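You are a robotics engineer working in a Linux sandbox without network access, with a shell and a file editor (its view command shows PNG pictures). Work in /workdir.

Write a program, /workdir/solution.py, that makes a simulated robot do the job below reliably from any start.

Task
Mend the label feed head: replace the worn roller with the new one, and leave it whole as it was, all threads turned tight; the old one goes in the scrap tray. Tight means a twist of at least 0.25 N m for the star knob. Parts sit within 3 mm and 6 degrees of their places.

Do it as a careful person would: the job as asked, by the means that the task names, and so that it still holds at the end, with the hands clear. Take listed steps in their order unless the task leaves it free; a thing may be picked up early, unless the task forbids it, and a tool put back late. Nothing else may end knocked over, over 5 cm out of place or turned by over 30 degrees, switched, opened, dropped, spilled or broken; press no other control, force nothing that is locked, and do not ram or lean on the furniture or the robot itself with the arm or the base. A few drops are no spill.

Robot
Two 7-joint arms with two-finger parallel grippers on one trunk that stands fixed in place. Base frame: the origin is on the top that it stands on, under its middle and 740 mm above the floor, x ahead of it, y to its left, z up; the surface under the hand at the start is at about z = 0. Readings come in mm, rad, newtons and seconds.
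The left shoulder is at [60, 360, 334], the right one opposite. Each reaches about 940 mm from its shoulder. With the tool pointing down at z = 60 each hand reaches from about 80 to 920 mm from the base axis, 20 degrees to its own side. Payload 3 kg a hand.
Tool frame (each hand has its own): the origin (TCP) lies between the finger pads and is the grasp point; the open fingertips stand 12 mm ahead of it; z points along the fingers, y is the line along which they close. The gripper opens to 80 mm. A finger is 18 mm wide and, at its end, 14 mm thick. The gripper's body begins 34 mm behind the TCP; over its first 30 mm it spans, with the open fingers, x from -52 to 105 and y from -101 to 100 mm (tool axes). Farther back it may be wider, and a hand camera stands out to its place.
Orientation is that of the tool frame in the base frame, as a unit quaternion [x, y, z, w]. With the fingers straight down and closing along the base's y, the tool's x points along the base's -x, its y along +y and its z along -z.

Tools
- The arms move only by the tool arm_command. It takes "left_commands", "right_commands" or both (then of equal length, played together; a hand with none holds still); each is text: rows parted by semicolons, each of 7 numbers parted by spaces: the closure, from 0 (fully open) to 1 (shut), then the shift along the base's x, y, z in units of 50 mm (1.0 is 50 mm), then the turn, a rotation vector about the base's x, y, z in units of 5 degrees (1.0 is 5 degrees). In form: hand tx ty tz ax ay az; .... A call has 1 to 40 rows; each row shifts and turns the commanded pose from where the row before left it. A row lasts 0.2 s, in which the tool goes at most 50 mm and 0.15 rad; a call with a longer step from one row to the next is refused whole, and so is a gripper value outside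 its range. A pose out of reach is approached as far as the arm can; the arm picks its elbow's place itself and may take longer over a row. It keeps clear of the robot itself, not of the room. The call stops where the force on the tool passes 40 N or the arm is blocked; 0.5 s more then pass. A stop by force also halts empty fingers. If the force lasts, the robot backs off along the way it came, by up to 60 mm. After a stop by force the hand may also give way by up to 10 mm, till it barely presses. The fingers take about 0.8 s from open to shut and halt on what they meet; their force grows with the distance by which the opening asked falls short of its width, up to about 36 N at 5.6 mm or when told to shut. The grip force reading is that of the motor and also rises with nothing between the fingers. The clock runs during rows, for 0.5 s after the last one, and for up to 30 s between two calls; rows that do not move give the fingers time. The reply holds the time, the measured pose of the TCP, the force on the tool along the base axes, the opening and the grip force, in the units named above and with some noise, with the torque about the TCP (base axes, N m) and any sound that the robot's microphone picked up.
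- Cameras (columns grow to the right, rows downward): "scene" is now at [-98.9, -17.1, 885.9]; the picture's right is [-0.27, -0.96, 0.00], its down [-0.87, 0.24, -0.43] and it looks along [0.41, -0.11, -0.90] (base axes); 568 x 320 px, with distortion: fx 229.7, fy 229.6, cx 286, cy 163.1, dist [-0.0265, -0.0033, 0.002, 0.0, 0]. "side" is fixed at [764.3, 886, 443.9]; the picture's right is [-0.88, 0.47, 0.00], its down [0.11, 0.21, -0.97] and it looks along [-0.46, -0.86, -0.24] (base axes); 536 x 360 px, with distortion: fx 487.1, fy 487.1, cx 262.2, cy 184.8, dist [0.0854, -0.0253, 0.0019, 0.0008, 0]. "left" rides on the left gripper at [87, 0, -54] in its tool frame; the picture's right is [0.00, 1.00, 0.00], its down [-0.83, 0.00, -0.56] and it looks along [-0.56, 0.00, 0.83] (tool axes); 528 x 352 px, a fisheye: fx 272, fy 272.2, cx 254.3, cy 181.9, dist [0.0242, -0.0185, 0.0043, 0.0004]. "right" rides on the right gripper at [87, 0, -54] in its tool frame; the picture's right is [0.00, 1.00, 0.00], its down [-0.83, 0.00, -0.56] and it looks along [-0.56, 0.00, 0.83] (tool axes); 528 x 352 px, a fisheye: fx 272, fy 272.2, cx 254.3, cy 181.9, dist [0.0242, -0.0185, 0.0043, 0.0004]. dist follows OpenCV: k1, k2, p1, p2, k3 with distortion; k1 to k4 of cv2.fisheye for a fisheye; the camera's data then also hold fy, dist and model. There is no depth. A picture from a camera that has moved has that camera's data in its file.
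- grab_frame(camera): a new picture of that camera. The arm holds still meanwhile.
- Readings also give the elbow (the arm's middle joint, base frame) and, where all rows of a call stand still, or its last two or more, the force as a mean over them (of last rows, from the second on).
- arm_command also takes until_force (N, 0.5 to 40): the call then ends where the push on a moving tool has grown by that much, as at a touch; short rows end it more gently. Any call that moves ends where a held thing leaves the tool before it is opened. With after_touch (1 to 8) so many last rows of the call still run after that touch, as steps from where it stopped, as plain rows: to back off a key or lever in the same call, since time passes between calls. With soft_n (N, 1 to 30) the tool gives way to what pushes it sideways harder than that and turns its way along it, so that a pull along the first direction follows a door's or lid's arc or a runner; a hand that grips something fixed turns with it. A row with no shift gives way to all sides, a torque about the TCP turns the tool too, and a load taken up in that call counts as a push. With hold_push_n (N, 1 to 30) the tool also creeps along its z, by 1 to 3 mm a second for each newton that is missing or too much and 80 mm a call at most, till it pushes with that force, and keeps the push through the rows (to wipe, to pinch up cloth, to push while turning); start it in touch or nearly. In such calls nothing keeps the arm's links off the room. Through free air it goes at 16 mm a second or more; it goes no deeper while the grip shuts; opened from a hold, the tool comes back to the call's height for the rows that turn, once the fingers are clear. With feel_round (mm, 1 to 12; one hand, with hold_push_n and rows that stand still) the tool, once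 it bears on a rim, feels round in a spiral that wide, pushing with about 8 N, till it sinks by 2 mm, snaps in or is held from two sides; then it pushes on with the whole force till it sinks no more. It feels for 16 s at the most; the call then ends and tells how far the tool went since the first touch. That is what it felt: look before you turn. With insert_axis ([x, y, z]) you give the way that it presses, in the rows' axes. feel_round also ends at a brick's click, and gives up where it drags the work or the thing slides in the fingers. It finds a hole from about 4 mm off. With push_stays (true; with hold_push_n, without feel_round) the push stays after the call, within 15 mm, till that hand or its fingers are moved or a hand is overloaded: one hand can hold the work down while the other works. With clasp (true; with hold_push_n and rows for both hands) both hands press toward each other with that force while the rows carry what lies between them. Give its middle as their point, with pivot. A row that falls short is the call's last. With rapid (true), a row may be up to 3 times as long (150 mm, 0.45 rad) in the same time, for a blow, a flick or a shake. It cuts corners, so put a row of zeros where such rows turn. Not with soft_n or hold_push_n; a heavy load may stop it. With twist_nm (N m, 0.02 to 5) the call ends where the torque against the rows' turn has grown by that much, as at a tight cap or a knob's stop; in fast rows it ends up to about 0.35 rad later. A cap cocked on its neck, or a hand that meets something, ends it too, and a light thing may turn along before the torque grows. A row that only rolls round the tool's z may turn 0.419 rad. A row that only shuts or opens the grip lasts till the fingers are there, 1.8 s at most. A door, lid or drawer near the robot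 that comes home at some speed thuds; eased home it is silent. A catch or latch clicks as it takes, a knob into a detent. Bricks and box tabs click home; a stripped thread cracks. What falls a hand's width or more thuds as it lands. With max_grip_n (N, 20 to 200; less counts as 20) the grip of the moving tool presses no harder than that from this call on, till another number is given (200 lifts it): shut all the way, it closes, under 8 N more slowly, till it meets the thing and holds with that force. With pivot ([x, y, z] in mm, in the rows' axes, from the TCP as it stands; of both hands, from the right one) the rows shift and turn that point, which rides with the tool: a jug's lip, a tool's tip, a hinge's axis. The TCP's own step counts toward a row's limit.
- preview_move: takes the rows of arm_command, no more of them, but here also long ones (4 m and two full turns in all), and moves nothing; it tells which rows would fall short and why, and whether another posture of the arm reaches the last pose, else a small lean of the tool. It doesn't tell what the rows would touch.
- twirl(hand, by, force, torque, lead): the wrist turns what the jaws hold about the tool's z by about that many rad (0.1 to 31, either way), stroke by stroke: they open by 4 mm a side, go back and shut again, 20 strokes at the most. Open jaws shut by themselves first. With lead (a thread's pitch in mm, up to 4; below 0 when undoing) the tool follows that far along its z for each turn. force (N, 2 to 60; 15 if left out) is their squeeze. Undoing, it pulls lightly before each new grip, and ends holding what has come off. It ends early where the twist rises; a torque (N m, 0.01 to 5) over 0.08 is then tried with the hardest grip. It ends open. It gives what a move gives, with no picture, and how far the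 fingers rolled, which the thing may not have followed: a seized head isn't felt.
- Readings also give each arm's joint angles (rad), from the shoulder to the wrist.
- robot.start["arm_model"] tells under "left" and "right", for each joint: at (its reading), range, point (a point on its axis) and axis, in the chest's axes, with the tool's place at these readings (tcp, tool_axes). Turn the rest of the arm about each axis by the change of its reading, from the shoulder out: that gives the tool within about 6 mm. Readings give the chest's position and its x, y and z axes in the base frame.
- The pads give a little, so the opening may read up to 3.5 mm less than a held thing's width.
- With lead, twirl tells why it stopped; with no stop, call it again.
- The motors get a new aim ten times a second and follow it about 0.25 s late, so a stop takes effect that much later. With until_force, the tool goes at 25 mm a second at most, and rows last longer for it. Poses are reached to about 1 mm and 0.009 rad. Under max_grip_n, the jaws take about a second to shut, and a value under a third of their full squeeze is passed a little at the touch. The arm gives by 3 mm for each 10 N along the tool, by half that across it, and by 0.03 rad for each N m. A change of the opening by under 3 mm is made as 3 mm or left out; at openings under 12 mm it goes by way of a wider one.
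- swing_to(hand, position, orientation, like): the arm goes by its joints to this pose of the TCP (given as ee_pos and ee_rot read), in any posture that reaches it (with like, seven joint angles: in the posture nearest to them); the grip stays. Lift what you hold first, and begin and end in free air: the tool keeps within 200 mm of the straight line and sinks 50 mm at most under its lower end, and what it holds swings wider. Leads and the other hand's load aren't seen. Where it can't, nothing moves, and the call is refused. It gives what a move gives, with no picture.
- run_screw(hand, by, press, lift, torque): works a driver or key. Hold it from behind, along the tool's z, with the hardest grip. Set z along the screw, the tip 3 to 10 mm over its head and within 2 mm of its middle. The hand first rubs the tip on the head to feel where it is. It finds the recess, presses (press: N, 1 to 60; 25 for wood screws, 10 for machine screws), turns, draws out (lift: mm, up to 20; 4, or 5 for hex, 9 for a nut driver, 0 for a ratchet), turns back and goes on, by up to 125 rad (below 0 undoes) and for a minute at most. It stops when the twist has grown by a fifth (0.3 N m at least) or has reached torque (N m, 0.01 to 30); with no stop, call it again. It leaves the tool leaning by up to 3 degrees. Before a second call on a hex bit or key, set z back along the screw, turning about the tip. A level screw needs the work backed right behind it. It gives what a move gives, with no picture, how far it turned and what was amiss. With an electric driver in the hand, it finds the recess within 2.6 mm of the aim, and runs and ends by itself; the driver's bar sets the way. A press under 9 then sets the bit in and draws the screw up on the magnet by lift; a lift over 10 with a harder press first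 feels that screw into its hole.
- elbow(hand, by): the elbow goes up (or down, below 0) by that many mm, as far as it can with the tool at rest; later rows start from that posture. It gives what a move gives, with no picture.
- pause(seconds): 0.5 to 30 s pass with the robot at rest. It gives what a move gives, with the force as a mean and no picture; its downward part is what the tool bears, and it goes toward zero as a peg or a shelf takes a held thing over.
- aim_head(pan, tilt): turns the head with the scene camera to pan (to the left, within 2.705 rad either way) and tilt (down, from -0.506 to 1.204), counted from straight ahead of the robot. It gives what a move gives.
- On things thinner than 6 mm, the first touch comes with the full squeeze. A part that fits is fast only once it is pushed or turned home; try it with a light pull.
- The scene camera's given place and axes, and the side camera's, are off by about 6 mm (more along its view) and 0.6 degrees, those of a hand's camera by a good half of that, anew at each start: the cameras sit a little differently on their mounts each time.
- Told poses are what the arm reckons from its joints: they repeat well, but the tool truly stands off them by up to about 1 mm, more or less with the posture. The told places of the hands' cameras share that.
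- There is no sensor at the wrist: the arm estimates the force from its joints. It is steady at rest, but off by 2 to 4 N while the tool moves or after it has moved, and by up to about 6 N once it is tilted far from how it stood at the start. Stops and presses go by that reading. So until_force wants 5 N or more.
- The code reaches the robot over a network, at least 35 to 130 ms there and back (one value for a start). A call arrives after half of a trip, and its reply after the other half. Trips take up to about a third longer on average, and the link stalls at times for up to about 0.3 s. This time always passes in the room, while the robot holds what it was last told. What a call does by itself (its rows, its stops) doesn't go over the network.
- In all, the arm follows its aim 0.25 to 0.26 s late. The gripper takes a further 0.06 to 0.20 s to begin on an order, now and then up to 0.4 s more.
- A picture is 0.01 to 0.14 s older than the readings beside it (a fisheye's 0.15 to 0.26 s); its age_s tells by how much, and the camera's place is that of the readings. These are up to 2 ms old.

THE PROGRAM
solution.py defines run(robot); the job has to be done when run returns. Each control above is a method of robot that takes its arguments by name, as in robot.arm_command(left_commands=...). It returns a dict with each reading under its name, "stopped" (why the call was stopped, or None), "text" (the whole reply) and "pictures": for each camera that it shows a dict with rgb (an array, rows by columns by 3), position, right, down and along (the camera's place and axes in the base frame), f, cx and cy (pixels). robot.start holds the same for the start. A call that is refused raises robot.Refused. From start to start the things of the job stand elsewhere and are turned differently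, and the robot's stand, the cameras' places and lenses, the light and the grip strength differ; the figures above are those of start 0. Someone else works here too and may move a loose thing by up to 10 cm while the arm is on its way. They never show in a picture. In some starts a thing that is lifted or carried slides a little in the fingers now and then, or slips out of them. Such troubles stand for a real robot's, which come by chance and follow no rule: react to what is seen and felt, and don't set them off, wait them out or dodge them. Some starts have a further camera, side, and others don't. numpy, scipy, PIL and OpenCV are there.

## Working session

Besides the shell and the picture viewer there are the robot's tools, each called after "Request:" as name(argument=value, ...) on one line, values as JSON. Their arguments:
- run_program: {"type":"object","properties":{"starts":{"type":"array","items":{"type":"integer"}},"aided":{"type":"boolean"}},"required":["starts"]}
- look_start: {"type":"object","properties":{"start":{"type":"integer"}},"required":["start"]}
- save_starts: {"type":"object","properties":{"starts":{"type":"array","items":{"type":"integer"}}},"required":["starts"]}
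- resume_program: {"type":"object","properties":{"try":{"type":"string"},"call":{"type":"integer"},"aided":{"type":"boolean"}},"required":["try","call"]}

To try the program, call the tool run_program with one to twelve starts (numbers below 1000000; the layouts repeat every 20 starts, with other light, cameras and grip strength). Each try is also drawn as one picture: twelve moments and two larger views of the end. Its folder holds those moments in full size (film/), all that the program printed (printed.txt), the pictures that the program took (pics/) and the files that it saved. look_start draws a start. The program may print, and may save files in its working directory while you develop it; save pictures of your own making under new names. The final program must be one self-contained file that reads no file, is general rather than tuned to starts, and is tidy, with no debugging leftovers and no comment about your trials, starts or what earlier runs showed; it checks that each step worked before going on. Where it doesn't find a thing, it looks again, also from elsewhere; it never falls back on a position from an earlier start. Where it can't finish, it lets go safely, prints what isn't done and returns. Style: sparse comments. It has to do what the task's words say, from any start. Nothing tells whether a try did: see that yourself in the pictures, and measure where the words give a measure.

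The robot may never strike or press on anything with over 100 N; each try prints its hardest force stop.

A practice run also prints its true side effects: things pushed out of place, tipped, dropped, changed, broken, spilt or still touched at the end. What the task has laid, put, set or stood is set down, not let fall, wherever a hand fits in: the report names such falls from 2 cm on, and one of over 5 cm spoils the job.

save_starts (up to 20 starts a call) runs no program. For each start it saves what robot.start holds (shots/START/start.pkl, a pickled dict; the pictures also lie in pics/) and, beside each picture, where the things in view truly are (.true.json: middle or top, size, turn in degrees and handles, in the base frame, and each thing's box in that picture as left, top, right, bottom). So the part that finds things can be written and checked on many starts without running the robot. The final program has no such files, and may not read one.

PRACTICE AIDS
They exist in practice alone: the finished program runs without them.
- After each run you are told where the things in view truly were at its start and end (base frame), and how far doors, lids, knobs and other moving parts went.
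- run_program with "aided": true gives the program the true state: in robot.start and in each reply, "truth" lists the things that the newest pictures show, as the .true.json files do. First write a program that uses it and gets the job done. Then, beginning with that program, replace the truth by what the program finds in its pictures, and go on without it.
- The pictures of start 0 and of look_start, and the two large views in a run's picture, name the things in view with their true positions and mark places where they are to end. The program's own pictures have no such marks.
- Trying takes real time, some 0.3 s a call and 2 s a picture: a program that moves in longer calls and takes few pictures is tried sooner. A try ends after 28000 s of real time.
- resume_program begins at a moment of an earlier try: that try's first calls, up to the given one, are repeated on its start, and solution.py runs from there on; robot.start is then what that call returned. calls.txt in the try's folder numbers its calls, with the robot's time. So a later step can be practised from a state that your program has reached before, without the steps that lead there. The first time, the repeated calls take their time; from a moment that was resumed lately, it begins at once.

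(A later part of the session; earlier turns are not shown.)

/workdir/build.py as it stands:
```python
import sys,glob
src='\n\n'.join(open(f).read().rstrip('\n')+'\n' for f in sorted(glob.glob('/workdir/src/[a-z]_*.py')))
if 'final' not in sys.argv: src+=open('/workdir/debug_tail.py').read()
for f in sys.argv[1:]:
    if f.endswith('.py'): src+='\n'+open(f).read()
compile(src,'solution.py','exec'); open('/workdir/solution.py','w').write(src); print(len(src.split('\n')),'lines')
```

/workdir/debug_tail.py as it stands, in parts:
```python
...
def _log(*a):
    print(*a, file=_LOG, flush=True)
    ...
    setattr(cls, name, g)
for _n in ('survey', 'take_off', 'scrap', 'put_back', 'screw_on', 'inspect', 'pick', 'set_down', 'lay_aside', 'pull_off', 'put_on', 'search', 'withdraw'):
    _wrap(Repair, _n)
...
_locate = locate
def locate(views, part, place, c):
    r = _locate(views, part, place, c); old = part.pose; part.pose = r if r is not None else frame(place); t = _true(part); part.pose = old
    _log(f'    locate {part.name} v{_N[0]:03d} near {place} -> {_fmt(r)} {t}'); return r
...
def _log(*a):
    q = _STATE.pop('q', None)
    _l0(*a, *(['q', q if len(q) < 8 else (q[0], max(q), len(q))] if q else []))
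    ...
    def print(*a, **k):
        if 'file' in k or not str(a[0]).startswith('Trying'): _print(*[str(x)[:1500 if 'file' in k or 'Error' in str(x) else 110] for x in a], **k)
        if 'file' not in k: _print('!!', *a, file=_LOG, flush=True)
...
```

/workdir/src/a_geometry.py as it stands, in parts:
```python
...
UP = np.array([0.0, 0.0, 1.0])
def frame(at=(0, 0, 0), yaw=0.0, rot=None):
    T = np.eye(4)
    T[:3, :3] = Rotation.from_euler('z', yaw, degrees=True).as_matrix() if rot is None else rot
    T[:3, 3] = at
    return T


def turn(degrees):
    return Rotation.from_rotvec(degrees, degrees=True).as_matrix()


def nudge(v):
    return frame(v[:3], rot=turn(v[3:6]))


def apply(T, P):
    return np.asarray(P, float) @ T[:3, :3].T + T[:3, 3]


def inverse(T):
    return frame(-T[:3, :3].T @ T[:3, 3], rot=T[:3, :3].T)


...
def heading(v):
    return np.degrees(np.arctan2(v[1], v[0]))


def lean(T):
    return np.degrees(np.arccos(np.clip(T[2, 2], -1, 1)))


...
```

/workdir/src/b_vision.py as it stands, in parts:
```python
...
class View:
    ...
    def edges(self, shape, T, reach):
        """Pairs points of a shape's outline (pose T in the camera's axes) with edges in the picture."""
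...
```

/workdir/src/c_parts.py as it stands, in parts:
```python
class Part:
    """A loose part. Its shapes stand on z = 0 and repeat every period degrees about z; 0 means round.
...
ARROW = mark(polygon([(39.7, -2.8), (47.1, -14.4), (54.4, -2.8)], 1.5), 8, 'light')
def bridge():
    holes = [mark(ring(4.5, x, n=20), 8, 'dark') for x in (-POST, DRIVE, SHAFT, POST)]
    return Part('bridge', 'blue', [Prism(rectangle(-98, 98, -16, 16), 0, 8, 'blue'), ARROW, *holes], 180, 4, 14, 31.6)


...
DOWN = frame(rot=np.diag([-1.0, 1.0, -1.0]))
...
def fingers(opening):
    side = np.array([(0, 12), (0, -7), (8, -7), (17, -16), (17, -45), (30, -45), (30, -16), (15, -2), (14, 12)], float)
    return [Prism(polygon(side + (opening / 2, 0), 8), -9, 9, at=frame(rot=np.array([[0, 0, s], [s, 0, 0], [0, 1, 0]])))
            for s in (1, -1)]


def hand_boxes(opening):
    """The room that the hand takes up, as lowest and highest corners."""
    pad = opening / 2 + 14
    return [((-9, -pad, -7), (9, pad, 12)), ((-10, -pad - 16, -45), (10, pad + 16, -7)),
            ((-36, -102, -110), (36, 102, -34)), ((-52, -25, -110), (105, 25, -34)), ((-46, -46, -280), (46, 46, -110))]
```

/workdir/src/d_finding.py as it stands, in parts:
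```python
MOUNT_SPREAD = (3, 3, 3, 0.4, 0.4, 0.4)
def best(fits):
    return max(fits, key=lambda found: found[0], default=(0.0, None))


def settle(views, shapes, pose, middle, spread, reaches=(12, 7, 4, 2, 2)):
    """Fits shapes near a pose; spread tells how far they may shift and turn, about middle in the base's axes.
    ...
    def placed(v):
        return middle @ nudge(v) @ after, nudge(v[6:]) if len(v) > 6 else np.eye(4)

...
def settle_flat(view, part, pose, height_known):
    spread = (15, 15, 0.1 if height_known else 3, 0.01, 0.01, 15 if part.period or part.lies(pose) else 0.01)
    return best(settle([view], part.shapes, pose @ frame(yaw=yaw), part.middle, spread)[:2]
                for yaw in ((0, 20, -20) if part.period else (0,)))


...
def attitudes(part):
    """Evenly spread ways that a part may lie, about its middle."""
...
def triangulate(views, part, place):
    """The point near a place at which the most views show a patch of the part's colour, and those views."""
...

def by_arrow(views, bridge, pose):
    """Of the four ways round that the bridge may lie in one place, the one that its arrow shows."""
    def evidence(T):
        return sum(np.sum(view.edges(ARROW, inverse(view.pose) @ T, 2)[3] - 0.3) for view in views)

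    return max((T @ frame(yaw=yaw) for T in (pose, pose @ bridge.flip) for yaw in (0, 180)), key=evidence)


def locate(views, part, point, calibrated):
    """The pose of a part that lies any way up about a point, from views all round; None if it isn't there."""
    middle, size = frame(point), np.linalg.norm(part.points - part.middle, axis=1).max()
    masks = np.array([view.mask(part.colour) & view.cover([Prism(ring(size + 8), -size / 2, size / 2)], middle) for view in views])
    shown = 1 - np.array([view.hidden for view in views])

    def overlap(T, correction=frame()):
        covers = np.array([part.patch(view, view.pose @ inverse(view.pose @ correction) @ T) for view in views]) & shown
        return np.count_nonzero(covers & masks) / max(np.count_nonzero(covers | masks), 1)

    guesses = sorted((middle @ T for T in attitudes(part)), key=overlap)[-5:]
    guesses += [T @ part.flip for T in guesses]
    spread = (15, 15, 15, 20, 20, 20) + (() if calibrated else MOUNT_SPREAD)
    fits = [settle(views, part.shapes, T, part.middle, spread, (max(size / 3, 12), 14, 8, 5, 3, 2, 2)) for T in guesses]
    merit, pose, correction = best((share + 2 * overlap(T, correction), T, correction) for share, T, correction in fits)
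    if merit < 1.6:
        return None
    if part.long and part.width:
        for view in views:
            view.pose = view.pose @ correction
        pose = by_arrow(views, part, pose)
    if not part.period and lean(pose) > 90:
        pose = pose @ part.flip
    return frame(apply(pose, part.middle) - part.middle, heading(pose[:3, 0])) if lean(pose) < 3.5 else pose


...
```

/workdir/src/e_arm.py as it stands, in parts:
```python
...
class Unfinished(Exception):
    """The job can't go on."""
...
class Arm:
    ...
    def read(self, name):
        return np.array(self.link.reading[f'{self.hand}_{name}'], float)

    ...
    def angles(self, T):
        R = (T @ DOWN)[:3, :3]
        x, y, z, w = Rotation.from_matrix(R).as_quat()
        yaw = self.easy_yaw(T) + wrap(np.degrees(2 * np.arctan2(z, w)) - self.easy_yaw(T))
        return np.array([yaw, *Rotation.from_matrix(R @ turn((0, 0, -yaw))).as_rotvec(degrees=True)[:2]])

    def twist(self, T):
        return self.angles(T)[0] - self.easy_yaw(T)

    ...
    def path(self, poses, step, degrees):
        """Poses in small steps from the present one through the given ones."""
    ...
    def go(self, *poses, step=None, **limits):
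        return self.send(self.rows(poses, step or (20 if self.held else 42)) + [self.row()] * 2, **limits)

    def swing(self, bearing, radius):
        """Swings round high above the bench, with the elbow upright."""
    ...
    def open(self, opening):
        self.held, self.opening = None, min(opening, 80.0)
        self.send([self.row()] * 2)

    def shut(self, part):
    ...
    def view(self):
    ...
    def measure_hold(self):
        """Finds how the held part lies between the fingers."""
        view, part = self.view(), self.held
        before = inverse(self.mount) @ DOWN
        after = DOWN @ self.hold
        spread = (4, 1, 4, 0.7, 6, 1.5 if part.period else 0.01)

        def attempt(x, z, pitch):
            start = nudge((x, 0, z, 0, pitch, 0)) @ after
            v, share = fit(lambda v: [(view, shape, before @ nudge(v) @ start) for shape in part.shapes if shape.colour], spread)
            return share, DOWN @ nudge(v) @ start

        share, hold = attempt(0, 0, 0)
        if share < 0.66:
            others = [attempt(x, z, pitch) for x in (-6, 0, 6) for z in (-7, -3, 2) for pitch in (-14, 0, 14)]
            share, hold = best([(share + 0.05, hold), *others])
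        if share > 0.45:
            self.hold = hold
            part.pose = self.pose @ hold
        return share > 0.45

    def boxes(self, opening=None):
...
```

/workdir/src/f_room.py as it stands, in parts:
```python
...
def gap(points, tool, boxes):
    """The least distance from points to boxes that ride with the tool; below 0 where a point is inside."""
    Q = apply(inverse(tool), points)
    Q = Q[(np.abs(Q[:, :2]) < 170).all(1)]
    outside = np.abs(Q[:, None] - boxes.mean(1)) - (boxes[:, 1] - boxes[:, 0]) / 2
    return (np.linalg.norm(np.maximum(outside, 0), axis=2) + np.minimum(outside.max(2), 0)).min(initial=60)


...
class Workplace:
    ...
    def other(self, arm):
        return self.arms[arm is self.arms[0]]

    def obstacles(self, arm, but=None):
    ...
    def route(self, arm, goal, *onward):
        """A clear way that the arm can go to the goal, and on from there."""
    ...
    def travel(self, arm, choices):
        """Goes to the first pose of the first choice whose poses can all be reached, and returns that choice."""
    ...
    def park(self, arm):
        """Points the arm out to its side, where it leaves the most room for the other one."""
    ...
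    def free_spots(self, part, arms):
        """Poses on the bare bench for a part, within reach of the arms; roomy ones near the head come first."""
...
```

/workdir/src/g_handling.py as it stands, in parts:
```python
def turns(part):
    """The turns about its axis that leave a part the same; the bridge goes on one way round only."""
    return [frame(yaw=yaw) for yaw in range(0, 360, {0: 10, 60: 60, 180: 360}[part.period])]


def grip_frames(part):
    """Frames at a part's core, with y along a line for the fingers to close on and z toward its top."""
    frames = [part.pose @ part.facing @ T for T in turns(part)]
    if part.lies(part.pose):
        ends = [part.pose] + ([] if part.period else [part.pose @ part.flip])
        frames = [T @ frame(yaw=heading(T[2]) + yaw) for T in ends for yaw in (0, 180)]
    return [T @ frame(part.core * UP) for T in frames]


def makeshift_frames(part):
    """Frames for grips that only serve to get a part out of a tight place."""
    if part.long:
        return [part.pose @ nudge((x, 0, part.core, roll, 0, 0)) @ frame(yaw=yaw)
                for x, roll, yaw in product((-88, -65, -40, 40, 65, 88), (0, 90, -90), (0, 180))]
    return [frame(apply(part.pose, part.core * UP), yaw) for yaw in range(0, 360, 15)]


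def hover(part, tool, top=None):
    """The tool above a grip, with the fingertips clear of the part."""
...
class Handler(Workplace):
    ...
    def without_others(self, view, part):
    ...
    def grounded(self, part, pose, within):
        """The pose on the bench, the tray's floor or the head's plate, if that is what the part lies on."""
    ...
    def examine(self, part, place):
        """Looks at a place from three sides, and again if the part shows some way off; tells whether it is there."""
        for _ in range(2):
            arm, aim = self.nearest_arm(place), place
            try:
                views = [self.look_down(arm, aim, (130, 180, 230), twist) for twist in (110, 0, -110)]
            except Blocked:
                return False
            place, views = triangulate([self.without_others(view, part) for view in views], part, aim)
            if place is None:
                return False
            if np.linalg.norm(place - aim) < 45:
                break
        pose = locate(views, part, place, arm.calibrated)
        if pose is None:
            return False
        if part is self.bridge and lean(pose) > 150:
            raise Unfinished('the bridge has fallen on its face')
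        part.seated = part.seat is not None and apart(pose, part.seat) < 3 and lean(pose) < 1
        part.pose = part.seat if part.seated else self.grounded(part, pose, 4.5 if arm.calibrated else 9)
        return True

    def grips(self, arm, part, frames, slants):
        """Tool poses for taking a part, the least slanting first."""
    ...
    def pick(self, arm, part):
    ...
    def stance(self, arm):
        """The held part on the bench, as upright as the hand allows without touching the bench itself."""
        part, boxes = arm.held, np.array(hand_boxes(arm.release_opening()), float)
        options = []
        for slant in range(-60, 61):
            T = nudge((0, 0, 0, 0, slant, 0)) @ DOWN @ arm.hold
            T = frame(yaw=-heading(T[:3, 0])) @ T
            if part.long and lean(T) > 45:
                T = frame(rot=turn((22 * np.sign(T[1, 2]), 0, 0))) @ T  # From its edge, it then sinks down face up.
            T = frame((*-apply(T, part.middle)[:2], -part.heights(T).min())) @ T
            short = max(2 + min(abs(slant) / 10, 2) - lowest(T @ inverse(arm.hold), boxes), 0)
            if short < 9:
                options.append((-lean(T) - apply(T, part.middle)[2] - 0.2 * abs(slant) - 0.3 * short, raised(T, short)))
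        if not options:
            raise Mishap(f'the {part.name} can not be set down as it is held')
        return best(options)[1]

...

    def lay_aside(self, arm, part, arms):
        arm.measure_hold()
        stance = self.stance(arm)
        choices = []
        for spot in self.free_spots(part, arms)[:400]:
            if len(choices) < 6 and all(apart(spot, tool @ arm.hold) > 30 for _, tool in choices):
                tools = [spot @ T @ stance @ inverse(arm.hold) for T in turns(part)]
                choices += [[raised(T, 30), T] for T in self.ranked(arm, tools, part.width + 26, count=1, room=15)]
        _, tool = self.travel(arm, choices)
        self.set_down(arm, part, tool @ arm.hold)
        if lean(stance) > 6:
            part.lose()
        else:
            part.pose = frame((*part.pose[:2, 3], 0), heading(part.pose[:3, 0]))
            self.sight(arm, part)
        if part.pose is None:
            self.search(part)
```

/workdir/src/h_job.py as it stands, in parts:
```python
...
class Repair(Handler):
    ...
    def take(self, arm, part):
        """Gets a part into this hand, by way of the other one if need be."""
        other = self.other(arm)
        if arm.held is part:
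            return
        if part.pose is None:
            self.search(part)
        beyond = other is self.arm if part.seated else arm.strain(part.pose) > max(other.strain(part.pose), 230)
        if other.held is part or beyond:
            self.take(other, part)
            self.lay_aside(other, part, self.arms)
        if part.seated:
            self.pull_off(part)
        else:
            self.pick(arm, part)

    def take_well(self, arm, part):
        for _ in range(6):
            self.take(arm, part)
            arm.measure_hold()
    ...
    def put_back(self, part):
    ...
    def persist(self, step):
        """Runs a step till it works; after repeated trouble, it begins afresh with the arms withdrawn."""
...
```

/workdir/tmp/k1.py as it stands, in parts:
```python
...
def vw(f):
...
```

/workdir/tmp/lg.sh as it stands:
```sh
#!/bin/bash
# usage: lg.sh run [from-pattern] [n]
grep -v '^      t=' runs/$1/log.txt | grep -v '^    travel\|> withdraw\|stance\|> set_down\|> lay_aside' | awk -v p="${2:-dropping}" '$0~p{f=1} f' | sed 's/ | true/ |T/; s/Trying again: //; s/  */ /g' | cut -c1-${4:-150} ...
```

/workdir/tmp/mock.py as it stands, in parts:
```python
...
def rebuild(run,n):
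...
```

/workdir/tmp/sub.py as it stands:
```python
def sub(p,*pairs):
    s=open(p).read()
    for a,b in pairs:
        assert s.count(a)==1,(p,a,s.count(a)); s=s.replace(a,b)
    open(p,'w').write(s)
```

View /workdir/tmp/a.png

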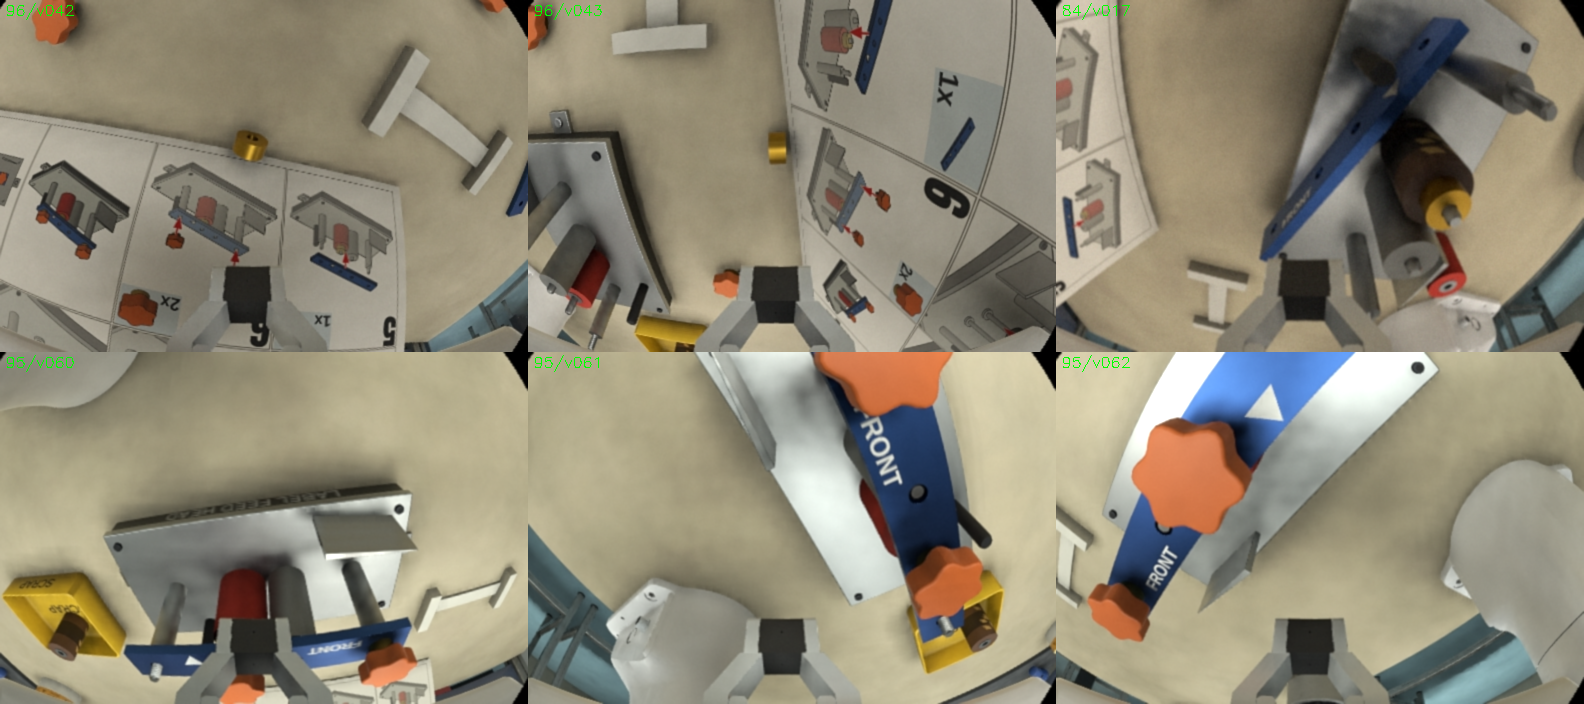

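```bash
cd /workdir && python - <<'E'
exec(open('tmp/sub.py').read())
sub('src/c_parts.py',
("    return Part('bridge'","    holes += [hole.placed(frame(8 * UP, rot=turn((180, 0, 0)))) for hole in holes]\n    return Part('bridge'"))
s=open('src/d_finding.py').read()
a=s.index("    guesses = sorted((middle @ T"); b=s.index("    if not part.period and lean(pose) > 90")
s=s[:a]+'''    def refine(guesses):
        spread = (15, 15, 15, 20, 20, 20) + (() if calibrated else MOUNT_SPREAD)
        fits = [settle(views, part.shapes, T, part.middle, spread, (max(size / 3, 12), 14, 8, 5, 3, 2, 2)) for T in guesses]
        return best((share + 2 * overlap(T, correction), T, correction) for share, T, correction in fits)

    guesses = sorted((middle @ T for T in attitudes(part)), key=overlap)[-5:]
    merit, pose, correction = refine(guesses + [T @ part.flip for T in guesses])
    if part.long and part.width:
        pose = by_arrow(views, part, pose, correction)
        merit, pose, _ = refine(pose @ frame(part.middle, rot=turn((roll, 0, 0))) @ frame(-part.middle) for roll in (0, -16, 16, -32, 32))
    if merit < 1.6:
        return None
'''+s[b:]
s=s.replace("def by_arrow(views, bridge, pose):","def by_arrow(views, bridge, pose, correction):").replace("view.edges(ARROW, inverse(view.pose) @ T, 2)","view.edges(ARROW, inverse(view.pose @ correction) @ T, 3)")
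open('src/d_finding.py','w').write(s)
E
python build.py; (python tmp/l3.py '01[678]' bridge) | cut -c1-150
```

```text
1526 lines
41 v24 bridge cal=1 m=2.75 ([361.1, -118.0, 4.3], 180, -87) true [361.0, -118.0, 4.0] y-87.0 l180 12.9s
45 v18 bridge cal=1 m=2.71 ([408.2, -113.9, 4.0], 0, -98) true [409.0, -114.0, 4.0] y-98.0 l0 14.5s
49 v27 bridge cal=1 m=2.55 ([309.7, -74.7, 39.6], 6, -67) true [310.0, -74.0, 40.0] y-67.0 l6 13.5s
49 v32 bridge cal=1 m=2.54 ([309.8, -74.5, 39.6], 6, -67) true [310.0, -74.0, 40.0] y-67.0 l6 15.0s
62 v18 bridge cal=1 m=2.81 ([473.6, 101.3, 4.1], 180, -96) true [474.0, 101.0, 4.0] y-96.0 l180 9.5s
66 v18 bridge cal=1 m=2.59 ([541.1, 120.2, 4.0], 0, -90) true [541.0, 120.0, 4.0] y-90.0 l0 15.4s
66 v24 bridge cal=1 m=2.57 ([539.7, 120.5, 4.0], 0, -90) true [540.0, 120.0, 4.0] y-90.0 l0 16.2s
66 v29 bridge cal=1 m=2.56 ([538.9, 120.5, 4.0], 0, -90) true [539.0, 120.0, 4.0] y-90.0 l0 13.0s
84 v18 bridge cal=1 m=2.28 ([298.3, 95.7, 42.0], 90, -108) true [298.0, 96.0, 42.0] y-108.0 l90 11.6s
89 v41 bridge cal=1 m=2.57 ([491.3, -383.3, 4.0], 0, -118) true [491.0, -383.0, 4.0] y-118.0 l0 13.0s
95 v20 bridge cal=1 m=2.67 ([521.3, 159.3, 4.0], 0, -30) true [522.0, 159.0, 4.0] y-30.0 l0 9.4s
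98 v56 bridge cal=1 m=2.50 ([347.9, -16.2, 24.9], 12, -101) true [348.0, -16.0, 25.0] y-101.0 l12 9.6s
```

```bash
cd /workdir && cat > tmp/m3.py <<'E'
exec(open('/workdir/tmp/mock.py').read())
exec(open('/workdir/tmp/k1.py').read().split("if __name__")[0].split('\n',2)[2])
import time
for run,n,name,place in (('018_start96',44,'collar',(505,-30,6)),('018_start84',18,'bridge',(317,108,4)),('018_start80',30,'new',(290,-40,28)),('018_start81',28,'worn',(295,-220,28)),('018_start97',15,'second',(327,15,11)),('018_start98',56,'bridge',(355,-27,4))):
    job,d=rebuild(run,n); part=next(p for p in job.parts if p.name.startswith(name)); arm=job.arm
    views=[job.without_others(vw(f'runs/{run}/v{k:03d}.pkl'),part) for k in (n-2,n-1,n)]
    pt,views=triangulate(views,part,np.array(place,float)); part.pose=job.grounded(part,locate(views,part,pt,True),4.5)
    widest = part.width if part.long else 2 * np.linalg.norm(part.points - part.middle, axis=1).max()
    print(run,name,apply(part.pose,part.middle),round(lean(part.pose)))
    for lv,(opening,frames,slants) in enumerate(((part.width+26,grip_frames(part),[0]),(part.width+14,grip_frames(part),range(0,136,15)),(widest+10,makeshift_frames(part),range(0,46,15)))):
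        arm.opening=min(opening,80); arm.held=None; t=time.time()
        g=list(job.grips(arm,part,frames,slants))
        ok=[T for T in g[:4] if job.route(arm,hover(part,T),T)]
        if ok:
            T=ok[0]; arm.held=part; arm.hold=inverse(T)@part.pose
            if not part.period and part.pose[:3,2]@T[:3,2]>0: arm.hold=arm.hold@part.flip
            st=job.stance(arm)
            print('  level',lv,len(g),len(ok),T[:3,3],arm.angles(T),'gap',round(gap(job.obstacles(arm,part),T,np.array(hand_boxes(arm.opening),float)),1),'stance',st[:3,3],round(lean(st)),round(lean(st@inverse(arm.hold)@DOWN)),round(time.time()-t,1)); break
        print('  level',lv,len(g),'none')
    if n+1 and os.path.exists(f'runs/{run}/v{n+1:03d}.pkl'):
        v=vw(f'runs/{run}/v{n+1:03d}.pkl'); s,T=settle_flat(v,part,part.pose,True); print('  sight',round(s,2),T[:3,3]-part.pose[:3,3])
E
sed -i '1i import os' tmp/m3.py; python tmp/m3.py
```

```text
018_start96 collar [504.2 -32.1  12.1] 89
  level 0 0 none
  level 1 2 2 [500.1 -32.5  25.4] [  6.3   3.4 -30.6] gap 3.9 stance [ 1.  -0.4  9.9] 10 50 0.7
018_start84 bridge [298.3  95.7  42. ] 90
  level 0 0 none
  level 1 0 none
  level 2 3 3 [326.5 184.4  50.7] [ 72.3 -28.7   8.9] gap 5.8 stance [ 0.  -3.7 23.6] 68 37 0.8
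018_start80 new [294.8 -37.6  46.4] 89
  level 0 0 none
  level 1 1 1 [307.4 -23.3  51.6] [-131.4  -23.1   20.4] gap 10.8 stance [-0. -0.  0.] 0 60 0.3
  sight 0.86 [ 0.1  0.4 -0.1]
018_start81 worn [ 303.7 -224.1   54. ] 0
  level 0 2 2 [ 303.7 -224.1   76. ] [-79.4   0.    0. ] gap 2.1 stance [0. 0. 0.] 0 0 0.5
  sight 0.96 [-0.2 -0.3 -0. ]
018_start97 second [317.3  13.8  37.3] 0
  level 0 0 none
  level 1 3 3 [318.4  12.9  50. ] [142.6  18.2  23.8] gap 9.1 stance [0.  0.  3.1] 0 30 0.8
  sight 0.7 [-0.2  0.2  0. ]
018_start98 bridge [347.9 -16.2  24.9] 12
  level 0 0 none
  level 1 0 none
  level 2 5 4 [335.8 -76.5  48.2] [ 79.2 -12.2   0.6] gap 5.0 stance [0. 0. 0.] 0 0 0.6
  sight 0.95 [0.4 0.2 0. ]
```

```bash
cd /workdir && python - <<'E'
exec(open('tmp/sub.py').read())
sub('src/g_handling.py',
('''    frames = [part.pose @ part.facing @ T for T in turns(part)]
''','''    frames = [part.pose @ part.facing @ T for T in turns(part) if not part.long or lean(part.pose) < 45]
'''),
('''        return [part.pose @ nudge((x, 0, part.core, roll, 0, 0)) @ frame(yaw=yaw)
                for x, roll, yaw in product((-88, -65, -40, 40, 65, 88), (0, 90, -90), (0, 180))]''',
'''        return [off_centre(part.pose @ frame(part.core * UP, yaw), x, roll) for yaw in (0, 180) for x in (-88, -65, -45, 45, 65, 88)
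                for roll in (0, 90, -90, 180) if roll < 180 or x < 0]'''),
('''def makeshift_frames(part):''','''def off_centre(T, x, roll):
    return T @ nudge((x, 0, 0, roll, 0, 0))


def makeshift_frames(part):'''),
('''        if part is self.bridge and lean(pose) > 150:
            raise Unfinished('the bridge has fallen on its face')
''',''),
('''    def lay_aside(self, arm, part, arms):
        arm.measure_hold()
        stance = self.stance(arm)
        choices = []
        for spot in self.free_spots(part, arms)[:400]:''','''    def hand_over(self, giver, taker):
        """Passes the bridge, held by its edges near one end, to the other hand, which takes it by its faces."""
        part = giver.held
        middle = frame(apply(giver.hold, part.middle), heading(giver.hold[:3, 0]) + 180 * (giver.hold[0, 0] > 0))
        middle[:3, :3] = giver.hold[:3, :3] @ turn((0, 0, 180 * (giver.hold[0, 0] > 0)))
        self.travel(giver, [[off_centre(frame((x, 0, 270), -90 * giver.side), 0, 180 + 40 * giver.side) @ inverse(middle)]
                            for x in (400, 440, 360)])
        giver.measure_hold()
        taker.open(45)
        if taker.parked:
            taker.parked = False
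            taker.swing(0, 430)
        grip = off_centre(giver.pose @ middle @ frame(yaw=180), -85, 90 * giver.side) @ frame(8 * UP) @ DOWN
        self.travel(taker, [[grip @ frame(-50 * UP), grip]])
        taker.go(grip, step=4, until_force=10)
        taker.shut(part)
        giver.open(60)
        giver.go(giver.pose @ frame(-50 * UP))
        self.park(giver)

    def lay_aside(self, arm, part, arms):
        arm.measure_hold()
        if part.long and lean(DOWN @ arm.hold) > 120:
            self.hand_over(arm, self.other(arm))
            arm, arms = self.other(arm), self.arms
        stance = self.stance(arm)
        choices = []
        for spot in self.free_spots(part, arms)[:400]:'''))
E
sed -n '/def hand_over/,/def lay_aside/p' src/g_handling.py | head -3
```

```text
    def hand_over(self, giver, taker):
        """Passes the bridge, held by its edges near one end, to the other hand, which takes it by its faces."""
        part = giver.held
```

```bash
cd /workdir && python - <<'E'
exec(open('tmp/sub.py').read())
s=open('src/g_handling.py').read()
a=s.index("    def hand_over("); b=s.index("        stance = self.stance(arm)\n        choices")
s=s[:a]+'''    def hand_over(self, giver, taker):
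        """Passes the bridge, held face down near one end, to the other hand, which takes it by its faces."""
        part = giver.held

        def middle():
            return giver.hold @ frame(part.middle, rot=turn((0, 180, 0) if giver.hold[0, 0] > 0 else (180, 0, 0)))

        places = [off_centre(frame((x, 0, 270), -90 * giver.side), 0, 55 * giver.side) for x in (420, 460, 380)]
        self.travel(giver, [[T @ inverse(middle())] for T in places])
        giver.measure_hold()
        taker.open(45)
        if taker.parked:
            taker.parked = False
            taker.swing(0, 430)
        grip = off_centre(giver.pose @ middle() @ frame(yaw=180), -85, 90 * giver.side) @ frame(10 * UP) @ DOWN
        self.travel(taker, [[grip @ frame(-50 * UP), grip]])
        taker.go(grip, step=4, until_force=10)
        taker.shut(part)
        giver.open(60)
        giver.go(giver.pose @ frame(-50 * UP))
        self.park(giver)

    def lay_aside(self, arm, part, arms):
        arm.measure_hold()
'''+s[b:]
open('src/g_handling.py','w').write(s)
sub('src/g_handling.py',("if roll < 180 or x < 0]","if roll < 180 or x < -50]"),("if part.long and lean(T) > 45:","if part.long and 45 < lean(T) < 135:"))
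sub('src/h_job.py',('''            self.pick(arm, part)
''','''            self.pick(arm, part)
        if part.long and lean(DOWN @ arm.hold) > 120:
            self.hand_over(arm, other)
            self.take(arm, part)
'''))
sub('src/e_arm.py',('''        """Finds how the held part lies between the fingers."""
''','''        """Finds how the held part lies between the fingers."""
        if not self.calibrated:
            return
'''),("        return share > 0.45\n",""))
sub('debug_tail.py',("'withdraw'):","'withdraw', 'hand_over'):"),
("def locate(views, part, place, c):\n    r = _locate(views, part, place, c)","def locate(views, part, place, c):\n    r = _locate(views, part, place, c)"))
E
cat > tmp/flip.py <<'E'

# ---- practice harness: pretends once that the laid-aside bridge is face down, so that it is turned over twice; then stops
_take_off0 = Repair.take_off
_done = []
def take_off(self, part):
    _take_off0(self, part)
    if part is self.bridge and not _done:
        _done.append(1); part.pose = part.pose @ part.flip
        _log('!! pretending')
        self.persist(lambda: self.put_back(part))
        raise Unfinished('harness end')
Repair.take_off = take_off
E
python build.py tmp/flip.py && cat > tmp/m4.py <<'E'
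exec(open('/workdir/tmp/mock.py').read())
for run in ('018_start80','018_start88'):
    job,d=rebuild(run,16); arm=job.arm; b=job.bridge; b.pose=frame((500,arm.side*200,0),-90)@b.flip; arm.opening=41.6
    g=list(job.grips(arm,b,makeshift_frames(b),[0])); T=g[0]; print(len(g),T[:3,3],arm.angles(T),arm.twist(T))
    giver,taker=arm,job.other(arm); hold=inverse(T)@b.pose
    mid=hold@frame(b.middle,rot=turn((0,180,0) if hold[0,0]>0 else (180,0,0)))
    P=off_centre(frame((420,0,270),-90*giver.side),0,55*giver.side); A=P@inverse(mid)
    B=off_centre(P@frame(yaw=180),-85,90*giver.side)@frame(10*UP)@DOWN
    for a,X in ((giver,A),(taker,B)): print(a.hand,X[:3,3],'z',X[:3,2].round(2),'x',X[:3,0].round(2),a.angles(X),round(a.twist(X)))
    taker.held=b; taker.hold=inverse(B)@A@hold; taker.opening=0; st=job.stance(taker); print('stance',st[:3,3],lean(st),lean(st@inverse(taker.hold)@DOWN))
E
python tmp/m4.py
```

```text
1567 lines
1 [500. 288.  14.] [-90.  -0.   0.] -35.70669140060286
left [411.8  88.  275.7] z [ 0.8  0.  -0.6] x [-0.  1. -0.] [-90.   0. -55.] -7
right [425.7 -85.  278.2] z [-0.6 -0.  -0.8] x [ 0. -1. -0.] [90. -0. 35.] 8
stance [ 0.   3.7 24.5] 68.00000000000001 22.086227495987856
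2 [ 500. -265.   14.] [90. -0. -0.] 32.81634341401264
right [411.8 -65.  275.7] z [ 0.8 -0.  -0.6] x [-0. -1.  0.] [ 90.  -0. -55.] 5
left [425.7  85.  278.2] z [-0.6  0.  -0.8] x [0. 1. 0.] [-90.   0.  35.] -8
stance [ 0.   3.7 24.5] 68.00000000000003 22.086227495987856
```

```bash
cd /workdir && sed -i 's/(np.abs(Q\[:, :2\]) < 170)/(np.abs(Q[:, :2]) < 210)/' src/f_room.py && python build.py tmp/flip.py
```

```text
1567 lines
```

Request:
run_program(starts=[100,108,115], aided=true)

```text
start 100: the program ran to its end; ended at 724 s after 359 calls; force stops 0; side effects: none; picture: runs/019_start100/film.png
truly, at the start (base frame, mm): drive roller middle [255.0, -80.0, 63.0], turned -90.0 degrees; new roller middle [256.0, 91.0, 28.0], turned 152.0 degrees; blue bridge middle [255.0, -100.0, 102.0], turned -90.0 degrees; star knob middle [255.0, -22.0, 117.0], turned -90.0 degrees; star knob middle [255.0, -178.0, 117.0], turned -90.0 degrees; worn roller middle [255.0, -117.0, 57.0], turned -90.0 degrees; scrap tray top [300.0, -370.0, 4.0], turned -90.0 degrees; leaflet middle [558.0, -56.0, 133.0], turned -99.0 degrees; narrow label roll middle [620.0, -670.0, 25.0], turned -90.0 degrees; scrap tray middle [300.0, -370.0, 19.0], turned -90.0 degrees
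truly, at the end (base frame, mm): drive roller middle [255.0, -80.0, 63.0], turned -90.0 degrees; new roller middle [256.0, 91.0, 28.0], turned 152.0 degrees; blue bridge middle [255.0, -100.0, 102.0], turned -90.0 degrees; star knob middle [400.0, 40.0, 12.0], turned -150.0 degrees; star knob middle [500.0, 260.0, 12.0], turned 150.0 degrees; worn roller middle [255.0, -117.0, 57.0], turned -90.0 degrees; scrap tray top [300.0, -370.0, 4.0], turned -90.0 degrees
Stopped, as harness end. Not done: take off the bridge; take off the collar; put the worn roller in the scrap 
robot time 724.0 real 1472 pictures 54

start 108: the program ran to its end; ended at 499 s after 261 calls; force stops 0; side effects: none; picture: runs/019_start108/film.png
truly, at the start (base frame, mm): drive roller middle [255.0, 120.0, 63.0], turned -90.0 degrees; new roller middle [112.0, 153.0, 28.0], turned 16.0 degrees; blue bridge middle [255.0, 100.0, 102.0], turned -90.0 degrees; star knob middle [255.0, 178.0, 117.0], turned -90.0 degrees; star knob middle [255.0, 22.0, 117.0], turned -90.0 degrees; worn roller middle [255.0, 83.0, 57.0], turned -90.0 degrees; scrap tray top [300.0, -170.0, 4.0], turned -90.0 degrees; leaflet middle [551.0, 101.0, 133.0], turned -97.0 degrees; parts rest middle [370.0, 370.0, 8.0], turned -90.0 degrees
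truly, at the end (base frame, mm): drive roller middle [255.0, 120.0, 63.0], turned -90.0 degrees; new roller middle [112.0, 153.0, 28.0], turned 16.0 degrees; blue bridge middle [255.0, 100.0, 102.0], turned -90.0 degrees; star knob middle [461.0, -220.0, 12.0], turned 150.0 degrees; star knob middle [420.0, -321.0, 12.0], turned 150.0 degrees; worn roller middle [255.0, 83.0, 57.0], turned -90.0 degrees; scrap tray top [300.0, -170.0, 4.0], turned -90.0 degrees
Stopped, as harness end. Not done: take off the bridge; take off the collar; put the worn roller in the scrap 
robot time 498.9 real 1097 pictures 33

start 115: the program ran to its end; ended at 434 s after 235 calls; force stops 0; side effects: none; picture: runs/019_start115/film.png
truly, at the start (base frame, mm): drive roller middle [305.0, -230.0, 63.0], turned -90.0 degrees; new roller middle [238.0, 76.0, 28.0], turned 16.0 degrees; brass collar middle [305.0, -267.0, 91.0], turned -90.0 degrees; blue bridge middle [305.0, -250.0, 102.0], turned -90.0 degrees; star knob middle [305.0, -172.0, 117.0], turned -90.0 degrees; star knob middle [305.0, -328.0, 117.0], turned -90.0 degrees; worn roller middle [305.0, -267.0, 57.0], turned -90.0 degrees; scrap tray top [350.0, -520.0, 4.0], turned -90.0 degrees; leaflet middle [670.0, -202.0, 133.0], turned -91.0 degrees; parts rest middle [420.0, 20.0, 8.0], turned -90.0 degrees; scrap tray middle [350.0, -520.0, 19.0], turned -90.0 degrees
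truly, at the end (base frame, mm): drive roller middle [305.0, -230.0, 63.0], turned -90.0 degrees; new roller middle [238.0, 76.0, 28.0], turned 16.0 degrees; blue bridge middle [305.0, -251.0, 102.0], turned -90.0 degrees; star knob middle [459.0, -139.0, 12.0], turned -150.0 degrees; star knob middle [300.0, -19.0, 12.0], turned 150.0 degrees; worn roller middle [305.0, -267.0, 57.0], turned -90.0 degrees; scrap tray top [350.0, -520.0, 4.0], turned -90.0 degrees
Stopped, as harness end. Not done: take off the bridge; take off the collar; put the worn roller in the scrap 
robot time 434.4 real 900 pictures 30
```

```bash
cd /workdir && for s in 100 108 115; do echo == $s; tmp/lg.sh 019_start$s pretending 60 135 | grep -v '> p\|> search\|sight' | head -$([ $s = 100 ] && echo 26 || echo 12); done
```

```text
== 100
!! pretending
 > hand_over left right t=318.6
 measure_hold v018 None hold [ 65.4 -0.2 -20.2] y-0.2 l179.5 at [416.7 0.9 271.6] y-89.9 l125.2 |T [420.0, 2.0, 269.0] y-90.0 l55 err [
 measure_hold v018 None hold [85.9 -9.8 -9.6] y-179.9 l90.0 at [416.7 0.9 271.6] y-89.9 l125.2 |T [420.0, 2.0, 269.0] y-90.0 l55 err [-
!! the right arm finds no clear way.
 measure_hold v018 None hold [85.9 -9.8 -9.6] y-179.9 l90.0 at [416.7 0.9 271.6] y-89.9 l125.2 |T [420.0, 2.0, 269.0] y-90.0 l55 err [-
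!! the right arm finds no clear way.
 measure_hold v018 None hold [85.9 -9.8 -9.6] y-179.9 l90.0 at [416.7 0.9 271.6] y-89.9 l125.2 |T [420.0, 2.0, 269.0] y-90.0 l55 err [-
!! the right arm finds no clear way.
 measure_hold v018 None hold [85.9 -9.8 -9.6] y-179.9 l90.0 at [416.7 0.9 271.6] y-89.9 l125.2 |T [420.0, 2.0, 269.0] y-90.0 l55 err [-
 measure_hold v018 None hold [85.9 -9.8 -9.6] y-179.9 l90.0 at [ 456.7 -439.2 47.7] y-89.7 l68.1 |T [420.0, 2.0, 269.0] y-90.0 l55 err 
 locate bridge v022 near [ 452.4 -440.6 -14.7] -> [ 451.4 -440.3 5.9] y-86.2 l179.9 |T [451.0, -440.0, 4.0] y-86.0 l180 err [ 0.4 -0.3 
 calibrate q=0.80 [ 451.4 -440.2 8.1] y-86.2 l179.9 mount [-2.5 -1.2 -3.5] q [0.8]
!! the bridge is not where it was.
 locate bridge v029 near [ 502.3 -462.3 5. ] -> [ 501.6 -451.5 7.9] y-86.6 l179.3 |T [501.0, -451.0, 4.0] y-87.0 l180 err [ 0.6 -0.5 -0
 > hand_over right left t=483.7
!! the bridge slipped out of the fingers.
 locate bridge v034 near [ 505.5 -395.2 2. ] -> [ 506.5 -384.7 7.8] y-97.3 l179.1 |T [506.0, -384.0, 4.0] y-98.0 l180 err [ 0.5 -0.7 -0
 > hand_over right left t=532.5
!! the right arm finds no clear way.
 measure_hold v036 None hold [ 65.4 0.8 -19.5] y-179.5 l179.4 at [ 505.9 -384. 32.9] y-97.2 l179.2 |T [506.0, -384.0, 29.0] y-97.0 l180
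 measure_hold v037 None hold [ 65.6 0.9 -19.6] y-179.5 l179.4 at [ 460.1 -440.1 39.1] y-89.9 l179.1 |T [461.0, -441.0, 35.0] y-90.0 l17
 locate bridge v041 near [ 460.8 -451.8 4.9] -> [ 460.6 -440.5 7.7] y-89.9 l179.0 |T [461.0, -440.0, 4.0] y-90.0 l180 err [-0.3 -0.5 -0
 > hand_over right left t=605.6
 measure_hold v043 None hold [ 65.8 0.5 -19.8] y-179.8 l179.5 at [417. 2. 272.1] y-89.7 l125.5 |T [420.0, 2.0, 271.0] y-90.0 l126 err [
 measure_hold v044 None hold [ 85.3 10.3 -11.4] y0.2 l90.2 at [415.5 1.1 270.5] y-90.6 l125.6 |T [420.0, 2.0, 270.0] y-90.0 l126 err [-
== 108
!! pretending
 > hand_over right left t=306.3
 measure_hold v018 None hold [ 65.2 -0.1 -20. ] y179.9 l179.7 at [416.9 -0.3 272.3] y-90.1 l124.6 |T [420.0, -1.0, 270.0] y-90.0 l55 er
 measure_hold v018 None hold [ 85.1 10. -10.2] y0.1 l89.7 at [416.9 -0.3 272.3] y-90.1 l124.6 |T [420.0, -1.0, 270.0] y-90.0 l55 err [ 
!! the left arm finds no clear way.
 measure_hold v018 None hold [ 85.1 10. -10.2] y0.1 l89.7 at [416.9 -0.3 272.3] y-90.1 l124.6 |T [420.0, -1.0, 270.0] y-90.0 l55 err [ 
!! the left arm finds no clear way.
 measure_hold v018 None hold [ 85.1 10. -10.2] y0.1 l89.7 at [416.9 -0.3 272.3] y-90.1 l124.6 |T [420.0, -1.0, 270.0] y-90.0 l55 err [ 
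!! the left arm finds no clear way.
 measure_hold v018 None hold [ 85.1 10. -10.2] y0.1 l89.7 at [416.9 -0.3 272.3] y-90.1 l124.6 |T [420.0, -1.0, 270.0] y-90.0 l55 err [ 
!! the bridge slipped out of the fingers.
 locate bridge v022 near [359.4 126.6 0.8] -> [358.1 124.7 16.3] y-92.1 l89.8 |T [362.0, 124.0, 16.0] y-92.0 l90 err [0.1 0.5 0.3] q (0
== 115
!! pretending
 > hand_over left right t=360.9
!! the bridge slipped out of the fingers.
 locate bridge v027 near [506.8 165.3 2. ] -> [514.8 160.5 0.3] y-28.2 l0.0 |T [515.0, 160.0, 4.0] y-28.0 l0 err [-0.2 0.5 0.3] q (0.6,
 measure_hold v029 None hold [-0.4 0.2 0.3] y0.2 l0.5 at [515.1 160.3 25.2] y-28.2 l0.4 |T [514.0, 160.0, 29.0] y-28.0 l0 err [1.1 0.3 
 measure_hold v030 None hold [-0.6 0.2 0.3] y0.1 l0.8 at [ 304.3 -249.8 131.3] y-89.9 l0.4 |T [304.0, -250.0, 135.0] y-90.0 l0 err [0.3
!! Stopped, as harness end. Not done: take off the bridge; take off the collar; put the worn roller in the scrap tray; put on the new r
!! robot time 434.4 real 900 pictures 30
```

```bash
cd /workdir && for s in 100 108 115; do echo == $s; awk '/pretending/{f=1} f' runs/019_start$s/log.txt | grep -B7 -m1 'slipped out' | sed 's/  */ /g' | cut -c1-180; done; awk '/pretending/{f=1} f' runs/019_start108/log.txt | grep -A14 -m1 'lay_aside' | sed 's/  */ /g' | cut -c1-200
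```

```text
== 100
 t=479.2 arm_c r n=6 {'until_force': 10} p=[505.2, -515.5, 14.0] w=41.5 F=[-1.1, -1.2, 0.6] Mz=0.07 
 t=480.4 arm_c r n=3 p=[504.7, -516.5, 14.0] w=41.5 F=[-1.4, -1.0, 0.4] Mz=-0.05 
 t=482.1 arm_c r n=3 p=[504.7, -516.6, 13.9] w=31.8 F=[-1.3, -0.8, 1.4] Mz=-0.08 
 t=483.7 arm_c r n=5 p=[504.4, -516.4, 39.2] w=31.8 F=[-0.7, -0.8, -1.0] Mz=-0.1 
 > hand_over right left t=483.7
 t=488.1 arm_c r n=39 p=[486.6, -429.2, 275.6] w=0.0 F=[-0.6, -3.1, 1.0] Mz=0.08 ['heard: thud', 'stopped in row 17 : the held thing left the tool']
 t=489.2 pause l n=1 {'seconds': 0.5} p=[60.5, 849.4, 419.9] w=59.7 F=[0.1, 1.9, -2.0] Mz=-0.13 
!! Trying again: the bridge slipped out of the fingers.
== 108
!! Trying again: the left arm finds no clear way.
 > withdraw t=343.1
 > lay_aside left bridge t=343.1
 measure_hold v018 None hold [ 85.1 10. -10.2] y0.1 l89.7 at [416.9 -0.3 272.3] y-90.1 l124.6 | true [420.0, -1.0, 270.0] y-90.0 l55 err [ 0.2 0.7 -0. ]
 stance left v018 [-0. -3.7 17.4] y0.0 l67.7
 t=347.4 arm_c l n=40 p=[396.1, 215.2, 340.0] w=0.0 F=[2.1, 0.5, -0.2] Mz=0.04 ['heard: thud', 'stopped in row 12 : the held thing left the tool']
 t=348.5 pause l n=1 {'seconds': 0.5} p=[396.3, 215.1, 340.0] w=0.0 F=[2.0, 0.3, -0.6] Mz=0.02 
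!! Trying again: the bridge slipped out of the fingers.
== 115
 t=356.7 arm_c l n=6 {'until_force': 10} p=[442.6, 202.2, 14.3] w=41.2 F=[-0.1, -0.5, -0.1] Mz=-0.12 
 t=357.9 arm_c l n=3 p=[443.5, 202.2, 13.4] w=41.2 F=[-0.3, -0.8, -0.2] Mz=-0.11 
 t=359.3 arm_c l n=3 p=[443.5, 202.2, 13.3] w=31.6 F=[-0.4, -0.4, -0.3] Mz=0.05 
 t=360.9 arm_c l n=5 p=[443.1, 203.0, 38.5] w=31.6 F=[0.5, -0.3, -2.3] Mz=-0.07 
 > hand_over left right t=360.9
 t=362.2 arm_c l n=27 p=[443.8, 203.1, 105.3] w=0.0 F=[1.2, -0.1, -0.7] Mz=-0.11 ['stopped in row 4 : the held thing left the tool']
 t=363.3 pause l n=1 {'seconds': 0.5} p=[443.9, 202.8, 105.3] w=0.0 F=[1.0, -0.1, -0.6] Mz=-0.13 
!! Trying again: the bridge slipped out of the fingers.
 > lay_aside left bridge t=343.1
 measure_hold v018 None hold [ 85.1 10. -10.2] y0.1 l89.7 at [416.9 -0.3 272.3] y-90.1 l124.6 | true [420.0, -1.0, 270.0] y-90.0 l55 err [ 0.2 0.7 -0. ]
 stance left v018 [-0. -3.7 17.4] y0.0 l67.7
!! Trying again: the left arm finds no clear way.
 > put_back bridge t=343.1
 > put_on bridge t=343.1
 > lay_aside left bridge t=343.1
 measure_hold v018 None hold [ 85.1 10. -10.2] y0.1 l89.7 at [416.9 -0.3 272.3] y-90.1 l124.6 | true [420.0, -1.0, 270.0] y-90.0 l55 err [ 0.2 0.7 -0. ]
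 stance left v018 [-0. -3.7 17.4] y0.0 l67.7
!! Trying again: the left arm finds no clear way.
 > put_back bridge t=343.1
 > put_on bridge t=343.1
 > lay_aside left bridge t=343.1
 measure_hold v018 None hold [ 85.1 10. -10.2] y0.1 l89.7 at [416.9 -0.3 272.3] y-90.1 l124.6 | true [420.0, -1.0, 270.0] y-90.0 l55 err [ 0.2 0.7 -0. ]
 stance left v018 [-0. -3.7 17.4] y0.0 l67.7
```

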